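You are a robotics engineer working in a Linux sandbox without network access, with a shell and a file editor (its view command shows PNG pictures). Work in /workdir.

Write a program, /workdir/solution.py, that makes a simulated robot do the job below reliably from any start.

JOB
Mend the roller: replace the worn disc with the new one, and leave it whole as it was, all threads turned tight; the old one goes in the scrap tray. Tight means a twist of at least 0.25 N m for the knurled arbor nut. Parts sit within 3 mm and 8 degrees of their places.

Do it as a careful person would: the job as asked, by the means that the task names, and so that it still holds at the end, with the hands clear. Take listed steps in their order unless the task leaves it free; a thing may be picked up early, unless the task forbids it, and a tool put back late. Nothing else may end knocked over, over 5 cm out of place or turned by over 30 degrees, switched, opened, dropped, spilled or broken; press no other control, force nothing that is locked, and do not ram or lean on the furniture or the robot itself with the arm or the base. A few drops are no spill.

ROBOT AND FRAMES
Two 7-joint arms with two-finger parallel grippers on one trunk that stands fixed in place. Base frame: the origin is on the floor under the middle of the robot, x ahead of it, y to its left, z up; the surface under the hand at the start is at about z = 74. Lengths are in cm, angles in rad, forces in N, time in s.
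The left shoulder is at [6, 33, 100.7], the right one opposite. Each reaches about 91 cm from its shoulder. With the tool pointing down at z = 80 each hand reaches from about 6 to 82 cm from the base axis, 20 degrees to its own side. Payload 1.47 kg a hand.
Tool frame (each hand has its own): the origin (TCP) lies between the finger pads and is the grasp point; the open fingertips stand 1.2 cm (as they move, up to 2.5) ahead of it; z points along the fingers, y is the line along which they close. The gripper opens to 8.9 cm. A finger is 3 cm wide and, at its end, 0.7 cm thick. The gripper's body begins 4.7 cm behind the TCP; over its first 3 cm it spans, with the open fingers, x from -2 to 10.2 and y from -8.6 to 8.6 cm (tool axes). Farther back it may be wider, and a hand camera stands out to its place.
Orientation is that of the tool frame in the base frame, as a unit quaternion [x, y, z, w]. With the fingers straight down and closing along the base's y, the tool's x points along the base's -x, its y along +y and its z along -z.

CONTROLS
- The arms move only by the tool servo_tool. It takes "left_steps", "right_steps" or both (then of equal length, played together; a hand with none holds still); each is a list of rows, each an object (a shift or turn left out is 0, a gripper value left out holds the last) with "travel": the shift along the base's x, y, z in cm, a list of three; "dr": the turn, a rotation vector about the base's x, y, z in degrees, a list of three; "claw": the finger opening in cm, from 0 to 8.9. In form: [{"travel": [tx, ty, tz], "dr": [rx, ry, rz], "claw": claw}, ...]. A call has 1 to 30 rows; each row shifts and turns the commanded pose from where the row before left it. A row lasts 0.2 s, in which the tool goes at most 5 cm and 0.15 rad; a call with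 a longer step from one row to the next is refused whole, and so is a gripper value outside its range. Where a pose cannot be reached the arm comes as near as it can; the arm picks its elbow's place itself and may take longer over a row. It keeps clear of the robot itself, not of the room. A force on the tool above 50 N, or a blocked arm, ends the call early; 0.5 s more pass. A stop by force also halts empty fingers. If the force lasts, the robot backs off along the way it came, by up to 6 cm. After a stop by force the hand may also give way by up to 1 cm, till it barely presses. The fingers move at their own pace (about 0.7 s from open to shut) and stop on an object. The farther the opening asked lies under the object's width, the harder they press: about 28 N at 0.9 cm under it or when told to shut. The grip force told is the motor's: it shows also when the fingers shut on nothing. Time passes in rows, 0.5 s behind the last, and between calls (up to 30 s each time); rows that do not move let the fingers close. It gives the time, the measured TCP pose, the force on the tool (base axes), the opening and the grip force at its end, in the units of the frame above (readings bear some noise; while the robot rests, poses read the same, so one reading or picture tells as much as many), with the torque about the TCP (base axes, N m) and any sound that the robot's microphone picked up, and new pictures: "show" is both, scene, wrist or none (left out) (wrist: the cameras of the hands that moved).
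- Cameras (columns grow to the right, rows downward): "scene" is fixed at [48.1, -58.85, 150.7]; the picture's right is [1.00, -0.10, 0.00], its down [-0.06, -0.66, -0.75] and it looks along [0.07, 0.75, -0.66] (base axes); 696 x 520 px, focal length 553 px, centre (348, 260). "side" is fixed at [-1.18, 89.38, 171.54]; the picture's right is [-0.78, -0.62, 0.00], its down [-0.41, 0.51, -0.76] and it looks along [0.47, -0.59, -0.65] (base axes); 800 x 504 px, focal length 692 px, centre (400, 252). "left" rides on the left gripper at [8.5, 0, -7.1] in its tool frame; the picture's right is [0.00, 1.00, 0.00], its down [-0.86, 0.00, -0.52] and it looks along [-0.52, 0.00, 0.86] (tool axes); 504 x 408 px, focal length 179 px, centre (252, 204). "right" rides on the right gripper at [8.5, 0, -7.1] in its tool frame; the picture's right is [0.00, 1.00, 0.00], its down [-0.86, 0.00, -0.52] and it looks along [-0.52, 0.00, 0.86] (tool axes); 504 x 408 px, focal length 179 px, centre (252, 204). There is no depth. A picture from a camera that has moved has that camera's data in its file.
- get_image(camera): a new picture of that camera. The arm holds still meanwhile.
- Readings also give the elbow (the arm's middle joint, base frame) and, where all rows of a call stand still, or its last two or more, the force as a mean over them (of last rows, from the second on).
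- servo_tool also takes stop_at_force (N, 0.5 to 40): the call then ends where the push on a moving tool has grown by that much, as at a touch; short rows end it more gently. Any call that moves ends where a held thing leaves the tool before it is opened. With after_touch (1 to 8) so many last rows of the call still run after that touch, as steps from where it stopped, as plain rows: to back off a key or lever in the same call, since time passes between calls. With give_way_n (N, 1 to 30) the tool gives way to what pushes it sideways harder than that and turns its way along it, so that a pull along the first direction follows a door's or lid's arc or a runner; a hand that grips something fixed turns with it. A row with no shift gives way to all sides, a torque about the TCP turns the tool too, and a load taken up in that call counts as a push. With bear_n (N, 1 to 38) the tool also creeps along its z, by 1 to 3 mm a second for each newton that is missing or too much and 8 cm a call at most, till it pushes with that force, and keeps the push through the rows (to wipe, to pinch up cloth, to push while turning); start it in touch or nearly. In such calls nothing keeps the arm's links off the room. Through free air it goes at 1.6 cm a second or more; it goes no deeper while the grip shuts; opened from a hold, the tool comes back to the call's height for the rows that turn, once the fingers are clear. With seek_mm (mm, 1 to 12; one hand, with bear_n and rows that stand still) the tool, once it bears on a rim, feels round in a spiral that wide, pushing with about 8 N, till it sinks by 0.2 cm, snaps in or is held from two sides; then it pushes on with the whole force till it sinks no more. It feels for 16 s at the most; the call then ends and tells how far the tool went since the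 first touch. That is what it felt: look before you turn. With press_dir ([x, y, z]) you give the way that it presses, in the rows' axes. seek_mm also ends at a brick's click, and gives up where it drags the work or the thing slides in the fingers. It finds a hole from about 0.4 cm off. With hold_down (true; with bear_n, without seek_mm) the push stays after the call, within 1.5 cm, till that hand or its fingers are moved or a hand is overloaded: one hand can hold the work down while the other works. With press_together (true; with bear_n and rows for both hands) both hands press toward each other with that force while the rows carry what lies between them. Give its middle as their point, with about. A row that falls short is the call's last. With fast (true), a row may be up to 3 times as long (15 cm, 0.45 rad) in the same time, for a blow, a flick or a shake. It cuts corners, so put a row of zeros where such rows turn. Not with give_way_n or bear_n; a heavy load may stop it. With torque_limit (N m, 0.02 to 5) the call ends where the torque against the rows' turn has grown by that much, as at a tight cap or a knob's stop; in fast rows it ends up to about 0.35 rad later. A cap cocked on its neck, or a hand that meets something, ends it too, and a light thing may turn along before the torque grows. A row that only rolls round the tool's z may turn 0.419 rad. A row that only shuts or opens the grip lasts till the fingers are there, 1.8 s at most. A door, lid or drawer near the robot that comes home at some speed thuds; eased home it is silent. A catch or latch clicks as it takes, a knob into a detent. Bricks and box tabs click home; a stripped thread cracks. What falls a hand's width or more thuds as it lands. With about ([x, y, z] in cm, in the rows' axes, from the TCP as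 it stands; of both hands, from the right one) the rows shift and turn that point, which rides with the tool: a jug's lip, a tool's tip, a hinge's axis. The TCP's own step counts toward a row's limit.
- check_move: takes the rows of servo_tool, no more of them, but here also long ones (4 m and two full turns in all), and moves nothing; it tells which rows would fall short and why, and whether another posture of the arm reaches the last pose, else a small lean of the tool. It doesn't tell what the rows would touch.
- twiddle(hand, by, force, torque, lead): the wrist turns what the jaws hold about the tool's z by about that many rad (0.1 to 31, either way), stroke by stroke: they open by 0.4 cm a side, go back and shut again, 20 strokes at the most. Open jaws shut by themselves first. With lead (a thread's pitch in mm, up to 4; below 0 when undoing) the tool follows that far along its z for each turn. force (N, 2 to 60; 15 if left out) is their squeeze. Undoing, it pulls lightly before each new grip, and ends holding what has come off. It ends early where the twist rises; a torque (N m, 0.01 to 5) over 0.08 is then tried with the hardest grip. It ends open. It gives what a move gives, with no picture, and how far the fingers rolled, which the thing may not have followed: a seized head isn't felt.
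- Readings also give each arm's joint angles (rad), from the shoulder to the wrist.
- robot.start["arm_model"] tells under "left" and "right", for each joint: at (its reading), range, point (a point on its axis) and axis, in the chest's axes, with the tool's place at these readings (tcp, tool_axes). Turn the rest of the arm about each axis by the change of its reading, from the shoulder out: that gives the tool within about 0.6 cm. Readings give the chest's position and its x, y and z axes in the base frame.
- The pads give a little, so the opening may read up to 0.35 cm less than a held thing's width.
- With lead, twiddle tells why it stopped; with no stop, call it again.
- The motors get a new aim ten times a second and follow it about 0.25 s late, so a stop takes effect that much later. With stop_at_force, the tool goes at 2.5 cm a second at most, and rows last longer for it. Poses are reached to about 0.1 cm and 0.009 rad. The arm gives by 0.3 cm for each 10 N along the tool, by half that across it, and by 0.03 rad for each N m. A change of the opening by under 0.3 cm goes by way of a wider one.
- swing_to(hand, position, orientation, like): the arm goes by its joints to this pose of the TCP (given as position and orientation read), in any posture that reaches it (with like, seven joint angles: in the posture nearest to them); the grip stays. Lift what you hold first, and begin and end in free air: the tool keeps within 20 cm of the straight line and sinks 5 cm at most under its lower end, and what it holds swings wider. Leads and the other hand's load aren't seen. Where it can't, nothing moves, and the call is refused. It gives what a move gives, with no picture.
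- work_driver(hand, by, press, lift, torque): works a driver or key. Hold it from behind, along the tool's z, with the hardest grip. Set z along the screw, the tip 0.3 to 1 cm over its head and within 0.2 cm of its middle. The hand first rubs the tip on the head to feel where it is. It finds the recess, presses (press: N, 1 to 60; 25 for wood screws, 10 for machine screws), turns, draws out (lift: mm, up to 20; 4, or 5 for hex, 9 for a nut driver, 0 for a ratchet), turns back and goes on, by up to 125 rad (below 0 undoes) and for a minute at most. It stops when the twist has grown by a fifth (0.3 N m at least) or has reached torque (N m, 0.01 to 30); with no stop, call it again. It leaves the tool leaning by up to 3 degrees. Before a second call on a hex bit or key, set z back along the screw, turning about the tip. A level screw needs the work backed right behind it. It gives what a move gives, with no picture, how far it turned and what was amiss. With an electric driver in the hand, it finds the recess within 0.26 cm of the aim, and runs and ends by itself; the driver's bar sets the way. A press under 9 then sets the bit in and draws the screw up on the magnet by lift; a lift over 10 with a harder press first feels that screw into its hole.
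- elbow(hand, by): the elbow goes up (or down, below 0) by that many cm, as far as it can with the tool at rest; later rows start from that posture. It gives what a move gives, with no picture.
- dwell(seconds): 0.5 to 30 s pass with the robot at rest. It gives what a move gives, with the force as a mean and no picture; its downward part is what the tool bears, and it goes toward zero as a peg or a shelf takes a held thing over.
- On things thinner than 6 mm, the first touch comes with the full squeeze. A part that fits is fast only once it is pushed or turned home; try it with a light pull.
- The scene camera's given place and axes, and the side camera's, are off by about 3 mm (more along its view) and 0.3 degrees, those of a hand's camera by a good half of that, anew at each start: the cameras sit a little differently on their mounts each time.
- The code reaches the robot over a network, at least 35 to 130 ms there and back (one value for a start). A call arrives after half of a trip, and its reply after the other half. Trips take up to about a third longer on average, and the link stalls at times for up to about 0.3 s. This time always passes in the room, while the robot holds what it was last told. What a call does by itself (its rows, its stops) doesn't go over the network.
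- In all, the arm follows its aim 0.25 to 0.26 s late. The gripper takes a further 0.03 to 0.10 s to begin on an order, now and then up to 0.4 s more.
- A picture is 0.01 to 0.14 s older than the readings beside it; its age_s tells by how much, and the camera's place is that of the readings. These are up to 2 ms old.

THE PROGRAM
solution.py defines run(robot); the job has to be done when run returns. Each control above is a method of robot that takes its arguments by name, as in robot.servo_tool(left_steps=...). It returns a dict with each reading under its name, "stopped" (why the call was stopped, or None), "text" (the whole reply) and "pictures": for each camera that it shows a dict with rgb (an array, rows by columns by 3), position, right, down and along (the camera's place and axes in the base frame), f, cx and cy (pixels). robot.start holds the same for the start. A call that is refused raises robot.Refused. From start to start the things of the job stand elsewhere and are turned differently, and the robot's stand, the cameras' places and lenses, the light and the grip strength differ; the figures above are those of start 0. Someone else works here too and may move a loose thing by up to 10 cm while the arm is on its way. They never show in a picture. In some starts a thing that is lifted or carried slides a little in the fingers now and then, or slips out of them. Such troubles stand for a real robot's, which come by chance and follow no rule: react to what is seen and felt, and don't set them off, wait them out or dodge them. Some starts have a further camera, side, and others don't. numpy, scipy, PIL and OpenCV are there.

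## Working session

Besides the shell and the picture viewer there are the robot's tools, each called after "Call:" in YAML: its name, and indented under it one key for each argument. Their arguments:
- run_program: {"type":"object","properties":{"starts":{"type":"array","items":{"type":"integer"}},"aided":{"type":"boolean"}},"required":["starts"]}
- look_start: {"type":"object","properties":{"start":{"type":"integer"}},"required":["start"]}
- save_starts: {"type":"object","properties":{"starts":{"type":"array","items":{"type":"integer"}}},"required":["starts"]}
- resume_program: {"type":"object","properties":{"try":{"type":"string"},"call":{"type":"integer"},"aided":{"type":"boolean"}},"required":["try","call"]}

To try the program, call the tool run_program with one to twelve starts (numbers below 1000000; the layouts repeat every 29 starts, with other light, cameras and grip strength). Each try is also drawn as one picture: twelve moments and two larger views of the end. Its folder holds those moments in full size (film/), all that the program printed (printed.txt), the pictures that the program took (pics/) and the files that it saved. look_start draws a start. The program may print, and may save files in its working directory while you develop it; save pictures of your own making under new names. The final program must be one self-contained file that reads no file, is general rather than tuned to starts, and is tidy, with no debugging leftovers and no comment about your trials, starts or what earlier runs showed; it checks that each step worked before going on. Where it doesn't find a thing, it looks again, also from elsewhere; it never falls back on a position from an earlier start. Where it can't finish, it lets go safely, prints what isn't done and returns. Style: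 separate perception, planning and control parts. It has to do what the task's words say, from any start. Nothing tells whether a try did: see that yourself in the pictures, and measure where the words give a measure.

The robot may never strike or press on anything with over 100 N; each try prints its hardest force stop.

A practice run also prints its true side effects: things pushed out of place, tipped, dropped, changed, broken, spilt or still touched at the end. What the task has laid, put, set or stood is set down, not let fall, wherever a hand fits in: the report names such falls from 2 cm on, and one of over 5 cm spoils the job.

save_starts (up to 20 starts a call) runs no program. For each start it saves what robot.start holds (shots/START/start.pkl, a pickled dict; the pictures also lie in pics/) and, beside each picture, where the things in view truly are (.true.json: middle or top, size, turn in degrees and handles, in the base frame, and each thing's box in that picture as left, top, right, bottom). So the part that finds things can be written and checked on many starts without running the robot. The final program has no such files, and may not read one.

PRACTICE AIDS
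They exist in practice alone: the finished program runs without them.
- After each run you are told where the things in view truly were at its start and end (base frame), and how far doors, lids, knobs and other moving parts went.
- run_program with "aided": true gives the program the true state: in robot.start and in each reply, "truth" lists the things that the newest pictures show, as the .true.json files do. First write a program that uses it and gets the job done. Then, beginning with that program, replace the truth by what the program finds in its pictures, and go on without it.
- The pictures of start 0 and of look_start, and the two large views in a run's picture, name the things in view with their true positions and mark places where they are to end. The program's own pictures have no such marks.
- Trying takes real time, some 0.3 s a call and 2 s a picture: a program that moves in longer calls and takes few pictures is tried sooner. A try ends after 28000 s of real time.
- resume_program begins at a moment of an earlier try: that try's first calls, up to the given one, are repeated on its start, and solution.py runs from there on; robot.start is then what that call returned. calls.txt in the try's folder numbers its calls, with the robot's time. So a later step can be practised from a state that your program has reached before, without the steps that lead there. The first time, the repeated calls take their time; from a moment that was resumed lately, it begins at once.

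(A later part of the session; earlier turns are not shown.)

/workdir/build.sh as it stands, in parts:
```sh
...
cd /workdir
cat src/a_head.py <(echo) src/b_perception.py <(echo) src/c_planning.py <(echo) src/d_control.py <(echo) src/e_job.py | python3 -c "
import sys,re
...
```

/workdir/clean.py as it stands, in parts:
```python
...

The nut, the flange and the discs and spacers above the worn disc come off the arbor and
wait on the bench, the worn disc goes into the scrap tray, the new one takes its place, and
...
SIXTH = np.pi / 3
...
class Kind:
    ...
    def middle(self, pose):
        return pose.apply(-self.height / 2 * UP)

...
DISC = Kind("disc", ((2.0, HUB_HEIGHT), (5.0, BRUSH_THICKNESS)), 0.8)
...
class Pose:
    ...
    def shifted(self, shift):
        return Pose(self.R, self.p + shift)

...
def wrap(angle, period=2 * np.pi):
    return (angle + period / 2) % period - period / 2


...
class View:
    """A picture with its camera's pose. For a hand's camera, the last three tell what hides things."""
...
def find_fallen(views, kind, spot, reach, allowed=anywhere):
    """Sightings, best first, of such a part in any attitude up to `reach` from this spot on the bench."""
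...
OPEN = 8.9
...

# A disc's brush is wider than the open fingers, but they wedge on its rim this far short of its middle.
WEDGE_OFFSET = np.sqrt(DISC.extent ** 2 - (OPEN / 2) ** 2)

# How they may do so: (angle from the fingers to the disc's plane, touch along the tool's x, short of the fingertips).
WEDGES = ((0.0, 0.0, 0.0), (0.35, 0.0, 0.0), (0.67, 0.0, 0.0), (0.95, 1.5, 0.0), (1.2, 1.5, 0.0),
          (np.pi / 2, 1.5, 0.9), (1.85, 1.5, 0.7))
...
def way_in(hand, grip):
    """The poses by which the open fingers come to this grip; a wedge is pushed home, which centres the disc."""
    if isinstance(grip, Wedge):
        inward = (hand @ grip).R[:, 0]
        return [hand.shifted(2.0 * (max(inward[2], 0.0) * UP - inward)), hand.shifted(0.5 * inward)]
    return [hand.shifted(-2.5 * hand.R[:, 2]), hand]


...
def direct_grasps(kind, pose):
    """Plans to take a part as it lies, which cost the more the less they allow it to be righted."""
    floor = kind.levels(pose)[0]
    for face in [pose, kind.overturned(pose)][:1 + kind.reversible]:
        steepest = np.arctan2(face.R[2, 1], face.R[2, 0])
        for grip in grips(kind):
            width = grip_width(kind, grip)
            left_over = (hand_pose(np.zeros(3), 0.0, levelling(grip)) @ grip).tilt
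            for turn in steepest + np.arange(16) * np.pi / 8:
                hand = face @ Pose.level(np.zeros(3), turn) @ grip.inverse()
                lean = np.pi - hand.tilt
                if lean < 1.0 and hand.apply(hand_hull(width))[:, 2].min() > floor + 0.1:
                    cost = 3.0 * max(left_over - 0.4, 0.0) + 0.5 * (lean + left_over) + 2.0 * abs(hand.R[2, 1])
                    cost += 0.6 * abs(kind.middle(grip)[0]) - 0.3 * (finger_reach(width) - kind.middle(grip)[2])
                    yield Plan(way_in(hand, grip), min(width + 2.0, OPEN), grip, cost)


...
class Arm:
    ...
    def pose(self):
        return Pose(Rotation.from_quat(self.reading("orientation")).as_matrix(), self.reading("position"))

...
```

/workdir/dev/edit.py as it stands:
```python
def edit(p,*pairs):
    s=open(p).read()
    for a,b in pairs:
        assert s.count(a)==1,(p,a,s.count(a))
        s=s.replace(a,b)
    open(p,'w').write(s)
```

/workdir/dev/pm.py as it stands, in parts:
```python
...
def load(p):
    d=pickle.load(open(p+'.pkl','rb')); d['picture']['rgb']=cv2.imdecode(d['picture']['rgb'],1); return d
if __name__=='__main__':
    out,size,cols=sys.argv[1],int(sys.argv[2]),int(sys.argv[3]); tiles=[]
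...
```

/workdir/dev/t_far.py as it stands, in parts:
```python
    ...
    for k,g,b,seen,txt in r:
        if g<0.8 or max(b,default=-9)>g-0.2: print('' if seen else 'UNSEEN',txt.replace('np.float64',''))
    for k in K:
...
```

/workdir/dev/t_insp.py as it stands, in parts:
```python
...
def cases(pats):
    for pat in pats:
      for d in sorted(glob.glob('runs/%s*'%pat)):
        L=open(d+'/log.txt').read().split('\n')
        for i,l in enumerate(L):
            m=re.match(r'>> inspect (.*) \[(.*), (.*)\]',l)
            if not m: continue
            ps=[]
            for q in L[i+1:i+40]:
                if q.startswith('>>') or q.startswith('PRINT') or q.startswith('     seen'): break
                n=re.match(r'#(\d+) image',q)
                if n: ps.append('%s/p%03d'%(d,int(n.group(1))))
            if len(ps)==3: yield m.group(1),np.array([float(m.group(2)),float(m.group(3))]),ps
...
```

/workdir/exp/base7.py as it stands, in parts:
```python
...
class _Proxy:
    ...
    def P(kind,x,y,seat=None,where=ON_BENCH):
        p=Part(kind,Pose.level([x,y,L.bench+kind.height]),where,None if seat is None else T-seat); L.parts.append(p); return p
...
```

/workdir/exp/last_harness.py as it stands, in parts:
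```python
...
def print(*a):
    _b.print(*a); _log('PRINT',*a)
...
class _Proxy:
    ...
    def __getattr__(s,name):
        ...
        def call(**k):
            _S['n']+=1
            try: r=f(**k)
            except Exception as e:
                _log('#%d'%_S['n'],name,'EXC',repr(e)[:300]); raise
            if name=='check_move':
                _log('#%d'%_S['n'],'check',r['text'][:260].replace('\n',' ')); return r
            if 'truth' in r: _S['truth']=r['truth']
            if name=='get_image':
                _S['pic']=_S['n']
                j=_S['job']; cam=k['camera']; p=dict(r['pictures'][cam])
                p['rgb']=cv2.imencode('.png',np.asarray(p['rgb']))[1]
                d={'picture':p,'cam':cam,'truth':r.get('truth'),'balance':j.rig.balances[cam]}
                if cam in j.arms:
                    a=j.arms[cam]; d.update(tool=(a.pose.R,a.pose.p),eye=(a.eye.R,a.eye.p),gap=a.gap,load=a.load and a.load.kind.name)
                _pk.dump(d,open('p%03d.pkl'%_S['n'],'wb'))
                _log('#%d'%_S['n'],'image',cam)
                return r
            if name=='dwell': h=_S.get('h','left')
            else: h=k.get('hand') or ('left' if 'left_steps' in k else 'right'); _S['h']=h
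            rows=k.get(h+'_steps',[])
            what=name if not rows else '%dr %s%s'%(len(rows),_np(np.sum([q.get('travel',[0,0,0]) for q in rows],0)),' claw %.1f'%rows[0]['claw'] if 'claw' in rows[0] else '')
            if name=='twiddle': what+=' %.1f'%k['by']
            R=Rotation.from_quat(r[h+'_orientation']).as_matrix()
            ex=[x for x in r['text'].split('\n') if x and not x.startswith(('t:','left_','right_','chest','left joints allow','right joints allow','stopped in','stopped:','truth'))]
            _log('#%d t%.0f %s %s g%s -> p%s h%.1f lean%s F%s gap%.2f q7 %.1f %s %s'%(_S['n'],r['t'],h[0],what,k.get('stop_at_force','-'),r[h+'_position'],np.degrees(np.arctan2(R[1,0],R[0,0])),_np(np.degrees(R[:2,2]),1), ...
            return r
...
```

```bash
cd /workdir && export OMP_NUM_THREADS=1 OPENBLAS_NUM_THREADS=1 && nproc && cat dev/pm.py | head -40; cat exp/discdrop.py; cat > dev/t_turn.py <<'EOF'
import sys,re,pickle,glob,importlib.util,numpy as np,cv2
from multiprocessing import Pool
sp=importlib.util.spec_from_file_location('S','/workdir/clean.py'); S=importlib.util.module_from_spec(sp); sys.modules['S']=S; sp.loader.exec_module(S)
def view(p):
    d=pickle.load(open(p,'rb')); pic=dict(d['picture']); pic['rgb']=cv2.imdecode(pic['rgb'],1)
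    tool=S.Pose(*d['tool']); return S.View(pic,tool@S.Pose(*d['eye']),d['balance'],tool,d['gap']),d['truth']
jobs=[]
for f in sorted(glob.glob('runs/03[0-6]*/log.txt')):
    L=open(f).read().split('\n')
    for i,l in enumerate(L):
        if l.startswith('>> inspect') and 'disc' in l:
            ims=[]
            for m in L[i+1:]:
                if m.startswith('>>') or 'seen [' in m: break
                g=re.match(r'#(\d+) image',m)
                if g: ims.append(f.replace('log.txt','p%03d.pkl'%int(g.group(1))))
            if len(ims)==3: jobs.append((ims,eval(l[l.index('['):])))
def work(j):
    ims,xy=j; vs=[view(p) for p in ims]
    o=[t for t in vs[-1][1] or [] if t['name'] in('disc','worn disc') and np.hypot(*(np.array(t['centre'][:2])-xy))<3 and t['centre'][2]<80]
    if not o: return
    t=o[0]; f=S.find_fallen([v for v,_ in vs],S.DISC if t['name']=='disc' else S.WORN,np.array([*xy,74.]),3.0)
    if not f: return
    return '%s tilt %3d/%3.0f turnerr %s sup %.2f pos %s'%(ims[0],t['tilt'],np.degrees(f[0].pose.tilt),[round(np.degrees(S.wrap(q.pose.turn-np.radians(t['yaw']),np.pi/6)),1) for q in f[:3]],f[0].support,np.round(S.DISC.middle(f[0].pose)-t['centre'],2))
if __name__=='__main__':
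    with Pool(4) as P:
        for r in P.imap(work,jobs):
            if r: print(r)
EOF
timeout 550 python3 dev/t_turn.py | sed 's/np.float64//g'
```

```text
1
"""pm.py out.png zoom cols  run/pNNN[:x,y,z,half] ...  -- montage of saved pictures, optional crop round a world point"""
import sys,pickle,cv2,numpy as np
def load(p):
    d=pickle.load(open(p+'.pkl','rb')); d['picture']['rgb']=cv2.imdecode(d['picture']['rgb'],1); return d
if __name__=='__main__':
    out,size,cols=sys.argv[1],int(sys.argv[2]),int(sys.argv[3]); tiles=[]
    for a in sys.argv[4:]:
        p,_,c=a.partition(':'); d=load(p); pic=d['picture']; im=pic['rgb'][:,:,::-1].copy()
        if c:
            x,y,z,h=map(float,c.split(',')); v=np.array([x,y,z])-pic['position']
            dep=v@pic['along']; u=pic['cx']+pic['f']*(v@pic['right'])/dep; w=pic['cy']+pic['f']*(v@pic['down'])/dep; r=pic['f']*h/dep
            s=size/(2*r); M=np.array([[s,0,-s*(u-r)],[0,s,-s*(w-r)]]); im=cv2.warpAffine(im,M,(size,size),flags=cv2.INTER_CUBIC)
        else:
            s=size/im.shape[1]; im=cv2.resize(im,None,fx=s,fy=s,interpolation=cv2.INTER_CUBIC); im=np.pad(im,((0,size-im.shape[0]),(0,0),(0,0)))
        cv2.putText(im,p.split('_')[-1],(3,14),0,0.45,(0,255,255),1); tiles.append(im)
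    while len(tiles)%cols: tiles.append(tiles[0]*0)
    cv2.imwrite(out,np.vstack([np.hstack(tiles[i:i+cols]) for i in range(0,len(tiles),cols)]))

# ---- practice only: drop the spare disc again and again, and recover it
def _exp(robot):
    job=Job(robot); views=job.persist(job.survey); job.persist(job.measure_arbor,views)
    lay=job.layout; part,=lay.parts; A=job.worker
    rng=np.random.default_rng(int(abs(lay.arbor[0]*1000))+SEED)
    for n in range(DROPS):
        job.persist(job.fetch_again,part)
        mode=MODES[n%len(MODES)]
        for _ in range(300):
            far=rng.uniform(4.5,8) if mode=='stack' else rng.uniform(15,26)
            xy=lay.arbor+far*toward(rng.uniform(0,6.28))
            if lay.reaches(A.side,xy) and reach_left(A.side,xy,99)>(0 if mode=='stack' else 8) and lay.mapped(xy[None])[0]>(5 if mode=='stack' else 12) and xy[0]<lay.arbor[0]+3: break
        try:
            if mode=='stack':
                job.travel(A,hand_pose([*xy[:2],lay.travel_height],bearing(A.side,xy)))
                A.release(LOST)
            else:
                az=bearing(A.side,xy)+rng.choice([-1.7,1.7])
                job.travel(A,hand_pose([*xy[:2],104],az)); top=A.pose
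                R=spin(rng.uniform(1.7,2.2)*np.cross(-UP,toward(az)))@top.R
                A.play(rows_along([top,Pose(R,np.array([*xy[:2],101.]))],3.0))
                A.load=None; part.where=LOST; part.pose=Pose.level([*xy[:2],76]); A.set_fingers(8.9)
                A.play(rows_along([A.pose,top],3.0))
        except Mishap as e:
            _log('   ## could not drop',e); continue
        _log('   ## DROP',n,mode,'far %.1f'%far)
        job.persist(job.lay_out,part)
        _log('   ## RECOVERED',n,part.where,_np(part.place))
    job.leave()
def fetch_again(self,part):
    self.lay_out(part); self.fetch(self.worker,part)
Job.fetch_again=fetch_again
def run(robot):
    t0=_time.time(); _S['truth']=robot.start.get('truth')
    try: _exp(_Proxy(robot))
    except Exception: _log(_tb.format_exc())
    _log('real s',round(_time.time()-t0))
SEED,DROPS,MODES=0,6,('flip','stack')
runs/036_start0/p053.pkl tilt   0/  1 turnerr [(-0.2), (-0.2), (-0.3)] sup 5.54 pos [-0.01  0.03 -0.16]
runs/036_start0/p083.pkl tilt  21/ 22 turnerr [(-1.3), (-1.3), (-1.3)] sup 4.53 pos [ 0.06 -0.   -0.08]
runs/036_start0/p132.pkl tilt 180/179 turnerr [(-0.0), (-0.1), (-0.0)] sup 2.55 pos [ 0.06  0.03 -0.21]
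runs/036_start0/p159.pkl tilt 180/180 turnerr [(0.0), (0.0), (0.1)] sup 2.63 pos [-0.06 -0.05 -0.23]
runs/036_start0/p186.pkl tilt 180/180 turnerr [(0.6), (0.6), (0.6)] sup 2.62 pos [-0.03  0.03 -0.23]
runs/036_start0/p213.pkl tilt 180/179 turnerr [(-0.7), (-0.6), (-0.7)] sup 2.50 pos [ 0.01 -0.01 -0.22]
runs/036_start16/p055.pkl tilt 180/180 turnerr [(-0.3), (-0.3), (-0.3)] sup 2.12 pos [-0.01  0.07 -0.23]
runs/036_start16/p085.pkl tilt   0/  2 turnerr [(-0.6), (-0.5), (-0.5)] sup 7.67 pos [ 0.04 -0.02 -0.23]
runs/036_start16/p113.pkl tilt   0/  2 turnerr [(0.1), (0.1), (0.1)] sup 4.86 pos [ 0.04  0.04 -0.18]
runs/036_start16/p247.pkl tilt 180/179 turnerr [(-0.8), (-0.8), (-0.8)] sup 3.01 pos [-0.02 -0.08 -0.54]
runs/036_start16/p280.pkl tilt   0/  1 turnerr [(-0.9), (-0.9), (-0.9)] sup 7.81 pos [ 0.01  0.03 -0.26]
runs/036_start16/p308.pkl tilt   0/  6 turnerr [(-0.2), (-0.2), (-0.2)] sup 6.28 pos [ 0.1  -0.15  0.07]
runs/036_start16/p327.pkl tilt   0/  2 turnerr [(-0.4), (-0.4), (-0.3)] sup 4.10 pos [-0.01  0.03 -0.06]
runs/036_start16/p378.pkl tilt   0/  2 turnerr [(0.4), (0.4), (0.4)] sup 4.78 pos [ 0.04  0.06 -0.26]
runs/036_start16/p405.pkl tilt 180/180 turnerr [(-0.5), (-0.5), (-0.5)] sup 3.87 pos [-0.03 -0.01 -0.2 ]
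runs/036_start16/p426.pkl tilt 180/179 turnerr [(-0.4), (-0.3), (-0.3)] sup 3.93 pos [ 0.01  0.03 -0.17]
runs/036_start16/p456.pkl tilt   0/  2 turnerr [(0.7), (0.7), (0.7)] sup 7.50 pos [ 0.01 -0.01 -0.22]
runs/036_start17/p056.pkl tilt   0/  1 turnerr [(-0.0), (-0.1), (-0.1)] sup 5.39 pos [ 0.04 -0.03 -0.17]
runs/036_start17/p084.pkl tilt 180/180 turnerr [(-0.4), (-0.4), (-0.4)] sup 2.40 pos [-0.03 -0.07 -0.15]
runs/036_start17/p111.pkl tilt 180/179 turnerr [(-0.1), (-0.0), (-0.0)] sup 2.64 pos [-0.01 -0.06 -0.23]
runs/036_start17/p143.pkl tilt   0/  1 turnerr [(-0.5), (-0.5), (-0.4)] sup 5.49 pos [ 0.05 -0.02 -0.2 ]
runs/036_start17/p173.pkl tilt   0/  2 turnerr [(-0.6), (-0.6), (-0.6)] sup 5.62 pos [ 0.04 -0.05 -0.16]
runs/036_start17/p201.pkl tilt 180/179 turnerr [(-0.2), (-0.2), (-0.2)] sup 1.86 pos [-0.02  0.01 -0.16]
runs/036_start17/p224.pkl tilt 180/179 turnerr [(-0.7), (-0.7), (-0.7)] sup 2.26 pos [ 0.03 -0.06 -0.16]
runs/036_start17/p249.pkl tilt 180/180 turnerr [(-1.1), (-1.1), (-1.1)] sup 2.51 pos [ 0.01 -0.05 -0.14]
runs/036_start17/p282.pkl tilt   0/  1 turnerr [(-0.2), (-0.2), (-0.2)] sup 5.32 pos [-0.03 -0.02 -0.13]
runs/036_start17/p316.pkl tilt   0/  1 turnerr [(-0.1), (-0.1), (-0.1)] sup 5.07 pos [-0.01  0.02 -0.2 ]
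runs/036_start17/p345.pkl tilt   0/  1 turnerr [(-0.3), (-0.4), (-0.3)] sup 5.69 pos [-0.04 -0.06 -0.3 ]
runs/036_start3/p055.pkl tilt  23/ 25 turnerr [(4.6), (2.1), (4.6)] sup 4.76 pos [ 0.07 -0.01 -0.09]
runs/036_start3/p096.pkl tilt   0/  2 turnerr [(0.3), (0.2), (0.3)] sup 4.59 pos [ 0.01  0.05 -0.05]
runs/036_start3/p145.pkl tilt   0/  1 turnerr [(0.6), (0.6), (0.6)] sup 4.93 pos [ 0.04 -0.   -0.1 ]
runs/036_start3/p172.pkl tilt 180/180 turnerr [(0.2), (0.2), (0.2)] sup 2.39 pos [-0.08 -0.04 -0.01]
runs/036_start3/p194.pkl tilt 180/179 turnerr [(0.7), (0.6), (0.7)] sup 2.46 pos [-0.12 -0.03 -0.08]
runs/036_start3/p227.pkl tilt 180/180 turnerr [(0.2), (0.2), (0.2)] sup 2.24 pos [ 0.01  0.02 -0.12]
runs/036_start3/p255.pkl tilt   0/  1 turnerr [(0.7), (0.7), (0.6)] sup 5.25 pos [ 0.05 -0.02 -0.12]
runs/036_start3/p373.pkl tilt 180/180 turnerr [(0.7), (0.6), (0.6)] sup 2.21 pos [ 0.04 -0.04 -0.08]
runs/036_start3/p394.pkl tilt 180/180 turnerr [(0.2), (0.2), (0.2)] sup 2.17 pos [-0.04  0.05 -0.1 ]
runs/036_start3/p422.pkl tilt   0/  1 turnerr [(0.3), (0.3), (0.2)] sup 5.27 pos [ 0.02  0.05 -0.1 ]
runs/036_start3/p449.pkl tilt 180/179 turnerr [(-0.6), (-0.6), (-0.6)] sup 2.32 pos [-0.04 -0.   -0.11]
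runs/036_start3/p480.pkl tilt   0/  1 turnerr [(-0.1), (-0.1), (-0.1)] sup 5.12 pos [ 0.05  0.05 -0.14]
runs/036_start5/p056.pkl tilt  66/ 66 turnerr [(3.3), (13.1), (3.5)] sup 0.97 pos [-0.04 -0.04 -0.15]
runs/036_start5/p109.pkl tilt 180/179 turnerr [(0.1), (0.1), (0.1)] sup 2.58 pos [-0.03 -0.06 -0.18]
runs/036_start5/p150.pkl tilt 180/179 turnerr [(-0.6), (-0.6), (-0.6)] sup 2.62 pos [-0.   -0.03 -0.19]
runs/036_start5/p171.pkl tilt 180/179 turnerr [(-0.3), (-0.2), (-0.3)] sup 2.64 pos [-0.03  0.   -0.23]
runs/036_start5/p193.pkl tilt 180/179 turnerr [(-0.5), (-0.4), (-0.5)] sup 2.99 pos [-0.01 -0.02 -0.21]
runs/036_start5/p237.pkl tilt   0/  2 turnerr [(-0.1), (-0.1), (-0.1)] sup 7.87 pos [-0.   -0.   -0.27]
runs/036_start5/p289.pkl tilt   0/  2 turnerr [(-0.4), (-0.4), (-0.4)] sup 5.56 pos [ 0.   -0.04 -0.24]
runs/036_start5/p370.pkl tilt 180/180 turnerr [(0.2), (0.2), (0.2)] sup 3.53 pos [ 0.01  0.06 -0.29]
runs/036_start5/p398.pkl tilt   0/  1 turnerr [(0.4), (0.5), (0.4)] sup 5.25 pos [-0.02 -0.01 -0.28]
runs/036_start5/p431.pkl tilt   0/  1 turnerr [(-1.0), (-0.9), (-0.9)] sup 4.72 pos [-0.01 -0.05 -0.38]
runs/036_start5/p465.pkl tilt 180/180 turnerr [(-0.1), (-0.1), (-0.1)] sup 2.27 pos [ 0.03 -0.03 -0.24]
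runs/036_start5/p492.pkl tilt   0/  1 turnerr [(-0.6), (-0.6), (-0.6)] sup 7.98 pos [ 0.02  0.03 -0.3 ]
```

```bash
cd /workdir && export OMP_NUM_THREADS=1 OPENBLAS_NUM_THREADS=1 && python3 - <<'EOF'
import sys; sys.path.insert(0,'dev')
from edit import edit
edit('src/c_planning.py',
("""# A disc's brush is wider than the open fingers, but they wedge on its rim this far short of its middle.
WEDGE_OFFSET = np.sqrt(DISC.extent ** 2 - (OPEN / 2) ** 2)
""","""# A disc's brush is wider than the open fingers, but they wedge on its rim this far short of its middle.
# They hold there only when they come in line with a corner or a flat of the bore.
WEDGE_OFFSET = 2.05
WEDGE_TURNS = np.arange(12) * SIXTH / 2
"""),
("""            for turn in steepest + np.arange(16) * np.pi / 8:
""","""            for turn in WEDGE_TURNS if isinstance(grip, Wedge) else steepest + np.arange(16) * np.pi / 8:
"""),
("hand.shifted(0.5 * inward)]","hand.shifted(0.6 * inward)]"))
EOF
./build.sh && cat dev/t_wedge.py && python3 dev/t_wedge.py | tail -40; cat clean.py dev/tail.py exp/discdrop.py > solution.py
```

```text
1967 solution.py
import sys,time; sys.path[:0]=['.','dev']
from clean import *
d=lambda a:int(round(np.degrees(a)))
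for g in grips(DISC)[-14:]:
    h=set_down_pose(DISC,g,np.zeros(3),0.)
    print(g.p.round(2),'x',g.R[:,0].round(2),'z',g.R[:,2].round(2),'lev',d(levelling(g)),'left',d((h@g).tilt),'tcp',h.p.round(1),'part low %.2f'%DISC.levels(h@g)[0],'hull low %.2f'%h.apply(hand_hull(8.9))[:,2].min(), round(np.linalg.det(g.R)))
def mk(A=(51.5,23,92.95)):
    L=Layout(np.array(A),Pose.level([A[0]-5,A[1]-23,74.35]),[])
    L.grid=BenchMap(L.bench); L.open_map=np.full(L.grid.xy.shape[:2],20.); L.plate=Pose.level([*A[:2],L.bench+1.5],0.)
    return L
f=lambda e:'room %.1f lean %d off %d wedge %d lev %d left %d'%(e[0],180-d(e[1].path[0].tilt),d(wrap(e[1].path[0].turn-bearing('left',e[1].path[0].p))),isinstance(e[1].grip,Wedge),d(levelling(e[1].grip)),d((hand_pose(np.zeros(3),0,levelling(e[1].grip))@e[1].grip).tilt))
def test(L,pose,name):
    p=Part(DISC,pose,ASKEW,89.95); L.parts[:]=[p]; t0=time.time()
    r=L.ranked('left',list(direct_grasps(DISC,p.pose)),p)
    ok=[e for e in r if e[0]>-0.2]
    print(name,len(r),len(ok),'| first',ok and f(ok[0]),'| roomiest',r and f(max(r,key=lambda e:e[0])),round(time.time()-t0,1))
L=mk()
for tilt,dist in ((180,20),(180,8.3),(180,11),(165,10.5),(150,10),(114,6.75),(72,7.4),(90,7.0),(90,20),(128,7.5),(50,8.3)):
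    for az in (215,180,270,90,45,0):
        out=toward(np.radians(az))
        R=spin(np.radians(tilt)*np.cross(UP,out)) if tilt<=90 else spin(-np.radians(tilt)*np.cross(UP,out))
        test(L,DISC.stood(R,np.append(L.arbor[:2]+dist*out[:2],L.bench)),'%d %.1f az%d'%(tilt,dist,az))
for off in ((0,0),(2.5,0),(2.5,2.5)):
    test(L,DISC.stood(DOWNWARD,L.tray.p+[*off,0]),'tray %s'%(off,))
150 10.0 az0 56 4 | first room 2.8 lean 14 off 9 wedge 1 lev 0 left 164 | roomiest room 2.8 lean 14 off 9 wedge 1 lev 0 left 164 0.1
114 6.8 az215 42 0 | first [] | roomiest room -0.3 lean 45 off 59 wedge 1 lev 52 left 107 0.1
114 6.8 az180 47 3 | first room 0.3 lean 45 off 14 wedge 1 lev 52 left 107 | roomiest room 0.3 lean 45 off 14 wedge 1 lev 52 left 107 0.1
114 6.8 az270 47 2 | first room 0.3 lean 45 off 109 wedge 1 lev 52 left 107 | roomiest room 0.3 lean 45 off 109 wedge 1 lev 52 left 107 0.1
114 6.8 az90 47 3 | first room 0.3 lean 45 off -84 wedge 1 lev 52 left 107 | roomiest room 0.3 lean 45 off -84 wedge 1 lev 52 left 107 0.1
114 6.8 az45 40 0 | first [] | roomiest room -0.7 lean 19 off 41 wedge 1 lev -49 left 80 0.1
114 6.8 az0 47 3 | first room 0.3 lean 45 off 11 wedge 1 lev -49 left 110 | roomiest room 0.3 lean 45 off 11 wedge 1 lev -49 left 110 0.1
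72 7.4 az215 52 34 | first room 2.6 lean 27 off -121 wedge 0 lev 45 left 0 | roomiest room 2.7 lean 52 off 90 wedge 0 lev -22 left 0 0.1
72 7.4 az180 50 36 | first room 2.9 lean 50 off 17 wedge 0 lev -22 left 0 | roomiest room 3.1 lean 38 off -163 wedge 0 lev 34 left 0 0.1
72 7.4 az270 50 27 | first room 2.1 lean 27 off -65 wedge 0 lev 45 left 0 | roomiest room 2.1 lean 27 off -65 wedge 0 lev 45 left 0 0.2
72 7.4 az90 50 36 | first room 2.9 lean 49 off 87 wedge 0 lev 23 left 0 | roomiest room 3.1 lean 38 off 88 wedge 0 lev 34 left 0 0.2
72 7.4 az45 48 36 | first room 3.1 lean 38 off 47 wedge 0 lev 34 left 0 | roomiest room 3.1 lean 38 off 47 wedge 0 lev 34 left 0 0.2
72 7.4 az0 50 36 | first room 2.8 lean 27 off 10 wedge 0 lev 45 left 0 | roomiest room 3.1 lean 38 off 10 wedge 0 lev 34 left 0 0.2
90 7.0 az215 31 8 | first room 1.7 lean 34 off -121 wedge 0 lev 52 left 5 | roomiest room 2.3 lean 40 off -107 wedge 0 lev 52 left 5 0.1
90 7.0 az180 29 9 | first room 2.5 lean 56 off 17 wedge 0 lev -29 left 5 | roomiest room 2.8 lean 34 off -164 wedge 0 lev 52 left 5 0.1
90 7.0 az270 29 9 | first room 1.2 lean 40 off -50 wedge 0 lev 52 left 5 | roomiest room 1.2 lean 40 off -50 wedge 0 lev 52 left 5 0.1
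90 7.0 az90 29 9 | first room 2.8 lean 34 off 88 wedge 0 lev 52 left 5 | roomiest room 2.8 lean 34 off 88 wedge 0 lev 52 left 5 0.1
90 7.0 az45 37 9 | first room 2.8 lean 34 off 47 wedge 0 lev 52 left 5 | roomiest room 2.8 lean 34 off 47 wedge 0 lev 52 left 5 0.1
90 7.0 az0 29 9 | first room 2.8 lean 34 off 10 wedge 0 lev 52 left 5 | roomiest room 2.8 lean 34 off 10 wedge 0 lev 52 left 5 0.1
90 20.0 az215 31 21 | first room 1.8 lean 56 off 80 wedge 0 lev -29 left 5 | roomiest room 6.0 lean 55 off -112 wedge 1 lev 52 left 38 0.1
90 20.0 az180 29 24 | first room 3.2 lean 0 off 21 wedge 1 lev -49 left 41 | roomiest room 14.0 lean 54 off -135 wedge 0 lev 52 left 5 0.1
90 20.0 az270 29 19 | first room 3.0 lean 0 off -57 wedge 1 lev 52 left 38 | roomiest room 3.0 lean 0 off -57 wedge 1 lev 52 left 38 0.1
90 20.0 az90 29 24 | first room 14.3 lean 34 off 73 wedge 0 lev 52 left 5 | roomiest room 14.4 lean 56 off -109 wedge 0 lev -29 left 5 0.1
90 20.0 az45 37 29 | first room 7.2 lean 15 off 40 wedge 1 lev 52 left 38 | roomiest room 12.3 lean 56 off -142 wedge 0 lev -29 left 5 0.1
90 20.0 az0 29 24 | first room 7.2 lean 0 off 9 wedge 1 lev 52 left 38 | roomiest room 13.5 lean 45 off 8 wedge 0 lev 45 left 0 0.1
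128 7.5 az215 54 0 | first [] | roomiest room -0.7 lean 52 off 60 wedge 1 lev 0 left 180 0.1
128 7.5 az180 57 2 | first room -0.0 lean 52 off 14 wedge 1 lev 0 left 180 | roomiest room -0.0 lean 52 off 14 wedge 1 lev 0 left 180 0.1
128 7.5 az270 57 1 | first room -0.0 lean 52 off 108 wedge 1 lev 0 left 180 | roomiest room -0.0 lean 52 off 108 wedge 1 lev 0 left 180 0.2
128 7.5 az90 57 2 | first room -0.0 lean 52 off -83 wedge 1 lev 0 left 180 | roomiest room -0.0 lean 52 off -83 wedge 1 lev 0 left 180 0.2
128 7.5 az45 52 0 | first [] | roomiest room -1.2 lean 50 off 162 wedge 1 lev 52 left 107 0.2
128 7.5 az0 57 2 | first room -0.0 lean 52 off 11 wedge 1 lev 0 left 180 | roomiest room -0.0 lean 52 off -169 wedge 1 lev 0 left 180 0.2
50 8.3 az215 188 172 | first room 2.2 lean 50 off 61 wedge 0 lev 0 left 0 | roomiest room 2.9 lean 27 off -120 wedge 0 lev 23 left 0 0.6
50 8.3 az180 188 177 | first room 3.1 lean 50 off 17 wedge 0 lev 0 left 0 | roomiest room 3.6 lean 39 off -163 wedge 0 lev 11 left 0 0.6
50 8.3 az270 188 145 | first room 2.3 lean 50 off 116 wedge 0 lev 0 left 0 | roomiest room 2.4 lean 50 off 115 wedge 0 lev 0 left 0 0.6
50 8.3 az90 188 177 | first room 3.1 lean 50 off 87 wedge 0 lev 0 left 0 | roomiest room 3.6 lean 39 off 87 wedge 0 lev 11 left 0 0.6
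50 8.3 az45 188 177 | first room 2.9 lean 27 off 47 wedge 0 lev 23 left 0 | roomiest room 2.9 lean 27 off 47 wedge 0 lev 23 left 0 0.7
50 8.3 az0 188 177 | first room 2.9 lean 27 off 10 wedge 0 lev 23 left 0 | roomiest room 3.6 lean 39 off 10 wedge 0 lev 11 left 0 0.6
tray (0, 0) 84 16 | first room 0.3 lean 16 off 36 wedge 1 lev 0 left 164 | roomiest room 0.4 lean 0 off 36 wedge 1 lev 0 left 180 0.3
tray (2.5, 0) 84 7 | first room 0.7 lean 21 off 42 wedge 1 lev -49 left 110 | roomiest room 1.2 lean 0 off 41 wedge 1 lev 0 left 180 0.3
tray (2.5, 2.5) 84 12 | first room 0.2 lean 21 off 71 wedge 1 lev -49 left 110 | roomiest room 0.3 lean 0 off 71 wedge 1 lev 0 left 180 0.3
```

Call:
run_program:
  starts: [0,3,5,16,17,22]
  aided: true

```text
start 0: the program ran to its end; ended at 1697 s after 462 calls; force stops 0; side effects: br disc was dropped, not set down; picture: runs/039_start0/film.png
truly, at the start (base frame, cm): disc middle [61.5, 13.0, 79.3], turned -90.0 degrees; disc middle [61.5, 13.0, 82.5], turned -90.0 degrees; disc middle [50.7, 36.3, 75.1], turned 177.0 degrees; disc middle [61.5, 13.0, 88.9], turned -90.0 degrees; roller flange middle [61.5, 13.0, 90.5], turned -90.0 degrees; knurled arbor nut middle [61.5, 13.0, 92.0], turned -90.0 degrees; worn disc middle [61.5, 13.0, 85.7], turned -90.0 degrees; scrap top [57.7, -12.0, 74.4], turned -86.0 degrees; scrap tray middle [57.7, -12.0, 75.7], turned -86.0 degrees
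truly, at the end (base frame, cm): disc middle [61.5, 13.0, 79.3], turned -90.0 degrees; disc middle [61.5, 13.0, 82.5], turned -90.0 degrees; disc middle [61.4, 80.0, 73.9], turned 53.0 degrees; disc middle [61.5, 13.0, 88.9], turned -90.0 degrees; roller flange middle [61.5, 13.0, 90.5], turned -90.0 degrees; knurled arbor nut middle [61.5, 13.0, 92.0], turned -90.0 degrees; worn disc middle [61.5, 13.0, 85.7], turned -90.0 degrees; scrap top [56.9, -19.1, 74.4], turned -115.0 degrees; scrap tray middle [56.9, -19.1, 75.7], turned -115.0 degrees
Trying again: the right hand met something on its way.
Trying again: the right hand met something on its way.
Trying again: the right hand met something on its way.
Trying again: the right hand met something on its way.
Trying again: the right hand met something on its way.
Trying again: the right hand met something on its way.
Trying again: the right hand met something on its way.

start 3: the program ran to its end; ended at 1118 s after 415 calls; force stops 1, the hardest at 50 N; side effects: br disc was dropped, not set down; picture: runs/039_start3/film.png
truly, at the start (base frame, cm): disc middle [51.5, -27.0, 79.3], turned -90.0 degrees; disc middle [51.5, -27.0, 82.5], turned -90.0 degrees; disc middle [57.4, -7.4, 75.1], turned -25.0 degrees; disc middle [51.5, -27.0, 88.9], turned -90.0 degrees; roller flange middle [51.5, -27.0, 90.5], turned -90.0 degrees; knurled arbor nut middle [51.5, -27.0, 92.0], turned -90.0 degrees; worn disc middle [51.5, -27.0, 85.7], turned -90.0 degrees; scrap top [66.9, -44.5, 74.4], turned -90.0 degrees
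truly, at the end (base frame, cm): disc middle [51.5, -27.0, 79.3], turned -90.0 degrees; disc middle [51.5, -27.0, 82.5], turned -90.0 degrees; disc middle [51.7, 0.0, 75.1], turned 139.0 degrees; disc middle [51.5, -27.0, 88.9], turned -90.0 degrees; roller flange middle [51.5, -27.0, 90.5], turned -90.0 degrees; knurled arbor nut middle [51.5, -27.0, 92.0], turned -90.0 degrees; worn disc middle [51.5, -27.0, 85.7], turned -90.0 degrees; scrap top [66.9, -44.5, 74.4], turned -90.0 degrees

start 5: the program ran to its end; ended at 1048 s after 367 calls; force stops 0; side effects: br disc was dropped, not set down; picture: runs/039_start5/film.png
truly, at the start (base frame, cm): disc middle [61.5, 13.0, 79.3], turned -90.0 degrees; disc middle [61.5, 13.0, 82.5], turned -90.0 degrees; disc middle [41.8, 27.0, 75.1], turned -106.0 degrees; disc middle [61.5, 13.0, 88.9], turned -90.0 degrees; roller flange middle [61.5, 13.0, 90.5], turned -90.0 degrees; knurled arbor nut middle [61.5, 13.0, 92.0], turned -90.0 degrees; worn disc middle [61.5, 13.0, 85.7], turned -90.0 degrees; scrap top [62.5, -12.0, 74.4], turned -62.0 degrees
truly, at the end (base frame, cm): disc middle [61.5, 13.0, 79.3], turned -90.0 degrees; disc middle [61.5, 13.0, 82.5], turned -90.0 degrees; disc middle [45.6, 4.0, 75.1], turned -91.0 degrees; disc middle [61.5, 13.0, 88.9], turned -90.0 degrees; roller flange middle [61.5, 13.0, 90.5], turned -90.0 degrees; knurled arbor nut middle [61.5, 13.0, 92.0], turned -90.0 degrees; worn disc middle [61.5, 13.0, 85.7], turned -90.0 degrees; scrap top [63.8, -18.8, 74.4], turned -52.0 degrees

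start 16: the program ran to its end; ended at 1457 s after 455 calls; force stops 0; side effects: br disc was dropped, not set down; picture: runs/039_start16/film.png
truly, at the start (base frame, cm): disc middle [66.5, 8.0, 79.3], turned -90.0 degrees; disc middle [66.5, 8.0, 82.5], turned -90.0 degrees; disc middle [69.2, 25.9, 75.1], turned 38.0 degrees; disc middle [66.5, 8.0, 88.9], turned -90.0 degrees; roller flange middle [66.5, 8.0, 90.5], turned -90.0 degrees; knurled arbor nut middle [66.5, 8.0, 92.0], turned -90.0 degrees; worn disc middle [66.5, 8.0, 85.7], turned -90.0 degrees; scrap top [72.5, -15.8, 74.4], turned -126.0 degrees
truly, at the end (base frame, cm): disc middle [66.5, 8.0, 79.3], turned -90.0 degrees; disc middle [66.5, 8.0, 82.5], turned -90.0 degrees; disc middle [49.7, -9.8, 75.1], turned 169.0 degrees; disc middle [66.5, 8.0, 88.9], turned -90.0 degrees; roller flange middle [66.5, 8.0, 90.5], turned -90.0 degrees; knurled arbor nut middle [66.5, 8.0, 92.0], turned -91.0 degrees; worn disc middle [66.5, 8.0, 85.7], turned -90.0 degrees; scrap top [71.6, -17.4, 74.4], turned -125.0 degrees
Trying again: the disc has been moved.

start 17: the program ran to its end; ended at 1219 s after 428 calls; force stops 0; side effects: br disc was dropped, not set down; picture: runs/039_start17/film.png
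truly, at the start (base frame, cm): disc middle [51.5, 23.0, 79.3], turned -90.0 degrees; disc middle [51.5, 23.0, 82.5], turned -90.0 degrees; disc middle [61.4, 33.7, 75.1], turned -34.0 degrees; disc middle [51.5, 23.0, 88.9], turned -90.0 degrees; roller flange middle [51.5, 23.0, 90.5], turned -90.0 degrees; knurled arbor nut middle [51.5, 23.0, 92.0], turned -90.0 degrees; worn disc middle [51.5, 23.0, 85.7], turned -90.0 degrees; scrap top [61.5, 3.6, 74.4], turned -68.0 degrees
truly, at the end (base frame, cm): disc middle [51.5, 23.0, 79.3], turned -90.0 degrees; disc middle [51.5, 23.0, 82.5], turned -90.0 degrees; disc middle [34.0, 40.9, 75.1], turned -21.0 degrees; disc middle [51.5, 23.0, 88.9], turned -90.0 degrees; roller flange middle [51.5, 23.0, 90.5], turned -90.0 degrees; knurled arbor nut middle [51.5, 23.0, 92.0], turned -90.0 degrees; worn disc middle [51.5, 23.0, 85.7], turned -90.0 degrees; scrap top [62.2, 2.1, 74.4], turned -66.0 degrees
Trying again: the disc slipped out of the fingers.
Trying again: the left hand did not get to where it was sent.
Trying again: the left hand did not get to where it was sent.

start 22: the program ran to its end; ended at 655 s after 179 calls; force stops 0; side effects: br disc is still touched; picture: runs/039_start22/film.png
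truly, at the start (base frame, cm): disc middle [56.5, -27.0, 79.3], turned -90.0 degrees; disc middle [56.5, -27.0, 82.5], turned -90.0 degrees; disc middle [62.2, -12.8, 75.1], turned 177.0 degrees; disc middle [56.5, -27.0, 88.9], turned -90.0 degrees; roller flange middle [56.5, -27.0, 90.5], turned -90.0 degrees; knurled arbor nut middle [56.5, -27.0, 92.0], turned -90.0 degrees; worn disc middle [56.5, -27.0, 85.7], turned -90.0 degrees; scrap top [56.8, -48.0, 74.4], turned -105.0 degrees
truly, at the end (base frame, cm): disc middle [56.5, -27.0, 79.3], turned -90.0 degrees; disc middle [56.5, -27.0, 82.5], turned -90.0 degrees; disc middle [12.7, -39.4, 78.1], turned 52.0 degrees; disc middle [56.5, -27.0, 88.9], turned -90.0 degrees; roller flange middle [56.5, -27.0, 90.5], turned -90.0 degrees; knurled arbor nut middle [56.5, -27.0, 92.0], turned -90.0 degrees; worn disc middle [56.5, -27.0, 85.7], turned -90.0 degrees; scrap top [56.8, -48.0, 74.4], turned -105.0 degrees; leaflet middle [84.3, -8.1, 87.3], turned -83.0 degrees
Trying again: the disc has been moved.
```

```bash
cd /workdir; cp old/solution_025.py solution.py; for s in 0 3 5 16 17 22; do echo "=== $s"; grep -n "##\|found\|grip \[\|PRINT\|Failure\|Error\|STOP.*50\|swing" runs/039_start$s/log.txt | cut -c1-190; done
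```

```text
=== 0
77:   ## could not drop the disc slipped out of the fingers
96:     found on the bench [50.9, 36.31, 75.06] 0  TRUE [50.9, 36.3, 75.1] tilt 0
117:   ## DROP 1 stack far 5.6
136:     found askew [68.21, -10.02, 75.06] 180  TRUE [68.2, -10.0, 75.1] tilt 180
143:PRINT Trying again: the right hand met something on its way.
162:     found askew [68.22, -10.0, 75.06] 180  TRUE [68.2, -10.0, 75.1] tilt 180
169:PRINT Trying again: the right hand met something on its way.
188:     found askew [68.24, -9.94, 75.06] 180  TRUE [68.2, -10.0, 75.1] tilt 180
195:PRINT Trying again: the right hand met something on its way.
215:     found askew [68.23, -9.89, 75.06] 180  TRUE [68.2, -9.9, 75.1] tilt 180
223:PRINT Trying again: the right hand met something on its way.
242:     found askew [68.22, -9.87, 75.06] 180  TRUE [68.3, -9.9, 75.1] tilt 180
249:PRINT Trying again: the right hand met something on its way.
269:     found askew [68.27, -9.82, 75.06] 180  TRUE [68.3, -9.8, 75.1] tilt 180
277:PRINT Trying again: the right hand met something on its way.
296:     found askew [68.28, -9.8, 75.06] 180  TRUE [68.3, -9.8, 75.1] tilt 180
304:PRINT Trying again: the right hand met something on its way.
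323:     found askew [68.28, -9.76, 75.06] 180  TRUE [68.3, -9.8, 75.1] tilt 180
333:     grip [([0.88, 0.0, 3.17], -49.0)]
363:     found on the bench [45.5, 7.15, 75.06] 0  TRUE [45.5, 7.1, 75.1] tilt 0
364:   ## RECOVERED 1 on the bench [45.5, 7.15]
388:   ## DROP 2 flip far 17.7
433:     found askew [54.7, 62.65, 75.06] 180  TRUE [54.7, 62.6, 75.1] tilt 180
443:     grip [([0.88, 0.0, 3.17], -49.0)]
472:     found on the bench [56.29, 58.66, 75.06] 0  TRUE [56.3, 58.7, 75.1] tilt 0
473:   ## RECOVERED 2 on the bench [56.29, 58.66]
494:   ## DROP 3 stack far 6.5
666:    raise Failure(f"the {part.kind.name} is nowhere to be seen")
667:<run_path>.Failure: the disc is nowhere to be seen
=== 3
82:   ## DROP 0 flip far 20.4
106:     found askew [39.53, -27.51, 75.04] 0  TRUE [39.5, -27.5, 75.1] tilt 0
116:     grip [([-1.75, 0.0, 2.63], 52.0)]
125:   ## RECOVERED 0 on the bench [35.59, -23.99]
147:   ## DROP 1 stack far 7.5
167:     found askew [46.15, -10.56, 75.04] 180  TRUE [46.1, -10.6, 75.1] tilt 180
176:     grip [([0.88, 0.0, 3.17], -49.0)]
203:     found on the bench [45.01, -5.84, 75.04] 0  TRUE [45.0, -5.9, 75.1] tilt 0
204:   ## RECOVERED 1 on the bench [45.01, -5.84]
227:   ## DROP 2 flip far 17.2
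245:     found askew [34.6, -32.78, 75.04] 180  TRUE [34.6, -32.8, 75.1] tilt 180
256:     grip [([0.88, 0.0, 3.17], -49.0)]
286:     found on the bench [34.24, -25.55, 75.04] 0  TRUE [34.2, -25.6, 75.1] tilt 0
287:   ## RECOVERED 2 on the bench [34.24, -25.55]
308:   ## DROP 3 stack far 7.8
331:     found askew [49.44, -38.14, 75.04] 180  TRUE [49.4, -38.1, 75.1] tilt 180
342:     grip [([0.88, 0.0, 3.17], -49.0)]
371:     found askew [45.54, -44.15, 75.6] 6  TRUE [45.5, -44.3, 75.1] tilt 0
377:#268 t713 r 1r [0.0, 0.0, 0.0] claw 2.6 g- -> p[45.44, -44.54, 78.35] h-7.1 lean[1.1, 6.8] F[-0.2, -0.9, 1.0] gap3.84 q7 0.6 STOP stopped in row 1 (right hand): the force on the tool pas
379:     grip [([0.0, 0.0, 2.75], 0.0)]
384:#273 t720 r 10r [0.04, 0.04, -4.58] g4.0 -> p[45.52, -45.01, 78.64] h-16.9 lean[-0.1, 0.0] F[-0.2, 0.4, 1.1] gap3.84 q7 0.8 STOP stopped in row 10 (right hand): the force on the tool cha
386:#275 t723 r 23r [-0.01, 0.06, -2.27] g4.0 -> p[45.51, -45.0, 78.63] h-16.9 lean[-0.1, 0.0] F[-1.1, 0.3, 0.5] gap3.84 q7 0.8 STOP stopped in row 8 (right hand): the force on the tool chan
389:   ## RECOVERED 3 on the bench [45.5, -45.0]
414:   ## DROP 4 flip far 20.2
483:     found askew [48.64, -38.05, 75.71] 8  TRUE [48.6, -38.0, 75.7] tilt 7
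492:     grip [([1.33, 0.0, 2.7], -22.0)]
498:#363 t968 r 15r [0.04, -0.1, -1.41] g4.0 -> p[48.36, -42.79, 77.97] h-73.2 lean[-6.2, 20.7] F[0.3, 0.5, -1.7] gap4.02 q7 1.4 STOP stopped in row 11 (right hand): the force on the tool ch
501:   ## RECOVERED 4 on the bench [48.42, -42.99]
524:   ## DROP 5 stack far 7.2
565:     found on the bench [51.74, 0.01, 75.04] 0  TRUE [51.7, 0.0, 75.1] tilt 0
566:   ## RECOVERED 5 on the bench [51.74, 0.01]
=== 5
85:   ## DROP 0 flip far 25.7
110:     found on the bench [40.81, 50.06, 75.06] 0  TRUE [40.8, 50.1, 75.1] tilt 0
111:   ## RECOVERED 0 on the bench [40.81, 50.06]
133:   ## DROP 1 stack far 6.9
152:     found askew [46.34, 9.8, 75.06] 180  TRUE [46.3, 9.8, 75.1] tilt 180
163:     grip [([0.88, 0.0, 3.17], -49.0)]
190:     found on the bench [42.54, 5.88, 75.06] 0  TRUE [42.5, 5.9, 75.1] tilt 0
191:   ## RECOVERED 1 on the bench [42.54, 5.88]
216:   ## DROP 2 flip far 16.0
237:     found askew [51.96, 26.6, 75.06] 180  TRUE [52.0, 26.6, 75.1] tilt 180
246:     grip [([0.88, 0.0, 3.17], -49.0)]
274:     found on the bench [53.38, 33.14, 75.06] 0  TRUE [53.4, 33.1, 75.1] tilt 0
275:   ## RECOVERED 2 on the bench [53.38, 33.14]
296:   ## DROP 3 stack far 7.9
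319:     found on the bench [51.87, 22.13, 75.06] 0  TRUE [51.9, 22.1, 75.1] tilt 0
320:   ## RECOVERED 3 on the bench [51.87, 22.13]
346:   ## DROP 4 flip far 24.0
370:     found askew [61.72, 23.28, 75.87] 9  TRUE [61.7, 23.3, 75.8] tilt 8
379:     grip [([-1.67, 0.0, 2.72], 45.0)]
388:   ## RECOVERED 4 on the bench [60.69, 29.0]
412:   ## DROP 5 stack far 4.7
430:     found askew [54.74, -6.12, 75.06] 180  TRUE [54.8, -6.1, 75.1] tilt 180
439:     grip [([3.23, 0.0, 2.46], -49.0)]
472:     found askew [50.68, 7.91, 75.06] 180  TRUE [50.7, 7.9, 75.1] tilt 180
483:     grip [([0.88, 0.0, 3.17], -49.0)]
510:     found on the bench [45.59, 4.04, 75.06] 0  TRUE [45.6, 4.0, 75.1] tilt 0
511:   ## RECOVERED 5 on the bench [45.59, 4.04]
=== 16
77:#45 t86 l 15r [-0.02, 0.08, 2.14] g- -> p[66.08, 31.88, 103.25] h-93.6 lean[-6.2, 55.2] F[-0.6, 0.0, -3.3] gap3.99 q7 1.8 STOP stopped in row 15 (left hand): the arm was blocked (hand on 
80:   ## DROP 0 flip far 24.8
105:     found askew [63.28, 56.86, 75.05] 180  TRUE [63.3, 56.9, 75.1] tilt 180
115:     grip [([0.88, 0.0, 3.17], -49.0)]
144:     found on the bench [62.48, 51.84, 75.05] 0  TRUE [62.5, 51.8, 75.1] tilt 0
145:   ## RECOVERED 0 on the bench [62.48, 51.84]
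168:   ## DROP 1 stack far 5.7
186:     found askew [70.81, 30.26, 75.05] 180  TRUE [70.8, 30.3, 75.1] tilt 180
195:     grip [([0.88, 0.0, 3.17], -49.0)]
223:     found on the bench [65.75, 37.1, 75.05] 0  TRUE [65.8, 37.1, 75.1] tilt 0
224:   ## RECOVERED 1 on the bench [65.75, 37.1]
249:   ## DROP 2 flip far 18.9
345:     found askew [77.89, 52.42, 75.05] 180  TRUE [77.8, 52.5, 75.1] tilt 180
355:     grip [([0.88, 0.0, 3.17], -49.0)]
383:     found on the bench [66.11, 47.12, 75.05] 0  TRUE [66.1, 47.1, 75.1] tilt 0
384:   ## RECOVERED 2 on the bench [66.11, 47.12]
396:PRINT Trying again: the disc has been moved.
419:   ## DROP 3 stack far 7.9
437:     found askew [53.99, 20.53, 75.05] 180  TRUE [54.0, 20.5, 75.1] tilt 180
446:     grip [([0.88, 0.0, 3.17], -49.0)]
474:     found on the bench [56.35, 26.93, 75.05] 0  TRUE [56.4, 26.9, 75.1] tilt 0
475:   ## RECOVERED 3 on the bench [56.35, 26.93]
500:   ## DROP 4 flip far 20.4
518:     found on the bench [50.85, 24.68, 75.05] 0  TRUE [50.8, 24.7, 75.1] tilt 0
519:   ## RECOVERED 4 on the bench [50.85, 24.68]
540:   ## DROP 5 stack far 6.7
559:     found askew [71.41, -18.88, 75.45] 180  TRUE [71.4, -18.9, 75.5] tilt 180
568:     grip [([-3.61, 0.0, 0.47], 0.0)]
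597:     found askew [55.95, -7.9, 75.05] 180 
606:     grip [([0.88, 0.0, 3.17], -49.0)]
635:     found on the bench [49.73, -9.76, 75.05] 0  TRUE [49.7, -9.8, 75.1] tilt 0
636:   ## RECOVERED 5 on the bench [49.73, -9.76]
=== 17
84:   ## DROP 0 flip far 20.2
102:     found on the bench [65.24, 0.6, 75.46] 0  TRUE [65.2, 0.6, 75.5] tilt 0
103:   ## RECOVERED 0 on the bench [65.24, 0.6]
128:   ## DROP 1 stack far 4.9
146:     found askew [41.44, 42.67, 75.06] 180  TRUE [41.4, 42.7, 75.1] tilt 180
156:PRINT Trying again: the disc slipped out of the fingers.
176:     found askew [40.5, 44.58, 75.06] 180  TRUE [40.5, 44.6, 75.1] tilt 180
185:     grip [([0.88, 0.0, 3.17], -49.0)]
204:#137 t353 l swing_to g- -> p[29.95, 38.02, 111.99] h11.9 lean[0.4, -0.1] F[-0.2, -0.4, 0.3] gap8.88 q7 0.6  
205:PRINT Trying again: the left hand did not get to where it was sent.
223:     found on the bench [39.63, 40.68, 75.06] 0  TRUE [39.6, 40.7, 75.1] tilt 0
224:   ## RECOVERED 1 on the bench [39.63, 40.68]
247:   ## DROP 2 flip far 19.3
265:     found on the bench [35.2, 47.58, 75.06] 0  TRUE [35.2, 47.6, 75.1] tilt 0
266:   ## RECOVERED 2 on the bench [35.2, 47.58]
287:   ## DROP 3 stack far 7.2
379:     found askew [17.13, 17.13, 75.06] 180  TRUE [17.2, 17.1, 75.1] tilt 180
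388:     grip [([0.88, 0.0, 3.17], -49.0)]
415:     found on the bench [32.51, 21.28, 75.06] 0  TRUE [32.5, 21.3, 75.1] tilt 0
416:   ## RECOVERED 3 on the bench [32.51, 21.28]
439:   ## DROP 4 flip far 16.0
458:     found on the bench [36.26, -5.16, 75.06] 0  TRUE [36.2, -5.2, 75.1] tilt 0
459:   ## RECOVERED 4 on the bench [36.26, -5.16]
481:   ## DROP 5 stack far 5.7
499:     found askew [63.89, 3.61, 75.46] 180  TRUE [63.9, 3.6, 75.5] tilt 180
508:     grip [([3.23, 0.0, 2.46], -49.0)]
521:#371 t1054 l swing_to g- -> p[29.98, 38.02, 112.01] h11.8 lean[0.1, 0.0] F[-0.1, -0.4, -1.9] gap8.89 q7 0.6  hardest press of base, trunk or arm so far: 48 N | stops so far: 1
522:PRINT Trying again: the left hand did not get to where it was sent.
548:     found askew [25.54, 36.96, 75.06] 180  TRUE [25.6, 37.0, 75.1] tilt 180
559:     grip [([0.88, 0.0, 3.17], -49.0)]
593:     found on the bench [33.97, 40.9, 75.06] 0  TRUE [34.0, 40.9, 75.1] tilt 0
594:   ## RECOVERED 5 on the bench [33.97, 40.9]
=== 22
71:PRINT Trying again: the disc has been moved.
98:   ## DROP 0 flip far 15.8
233:#166 t545 r swing_to g- -> p[29.97, -38.01, 111.98] h-11.8 lean[0.0, 0.2] F[0.4, -0.1, 0.1] gap8.88 q7 -0.4  
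270:    raise Failure(f"the {part.kind.name} is nowhere to be seen")
271:<run_path>.Failure: the disc is nowhere to be seen
```

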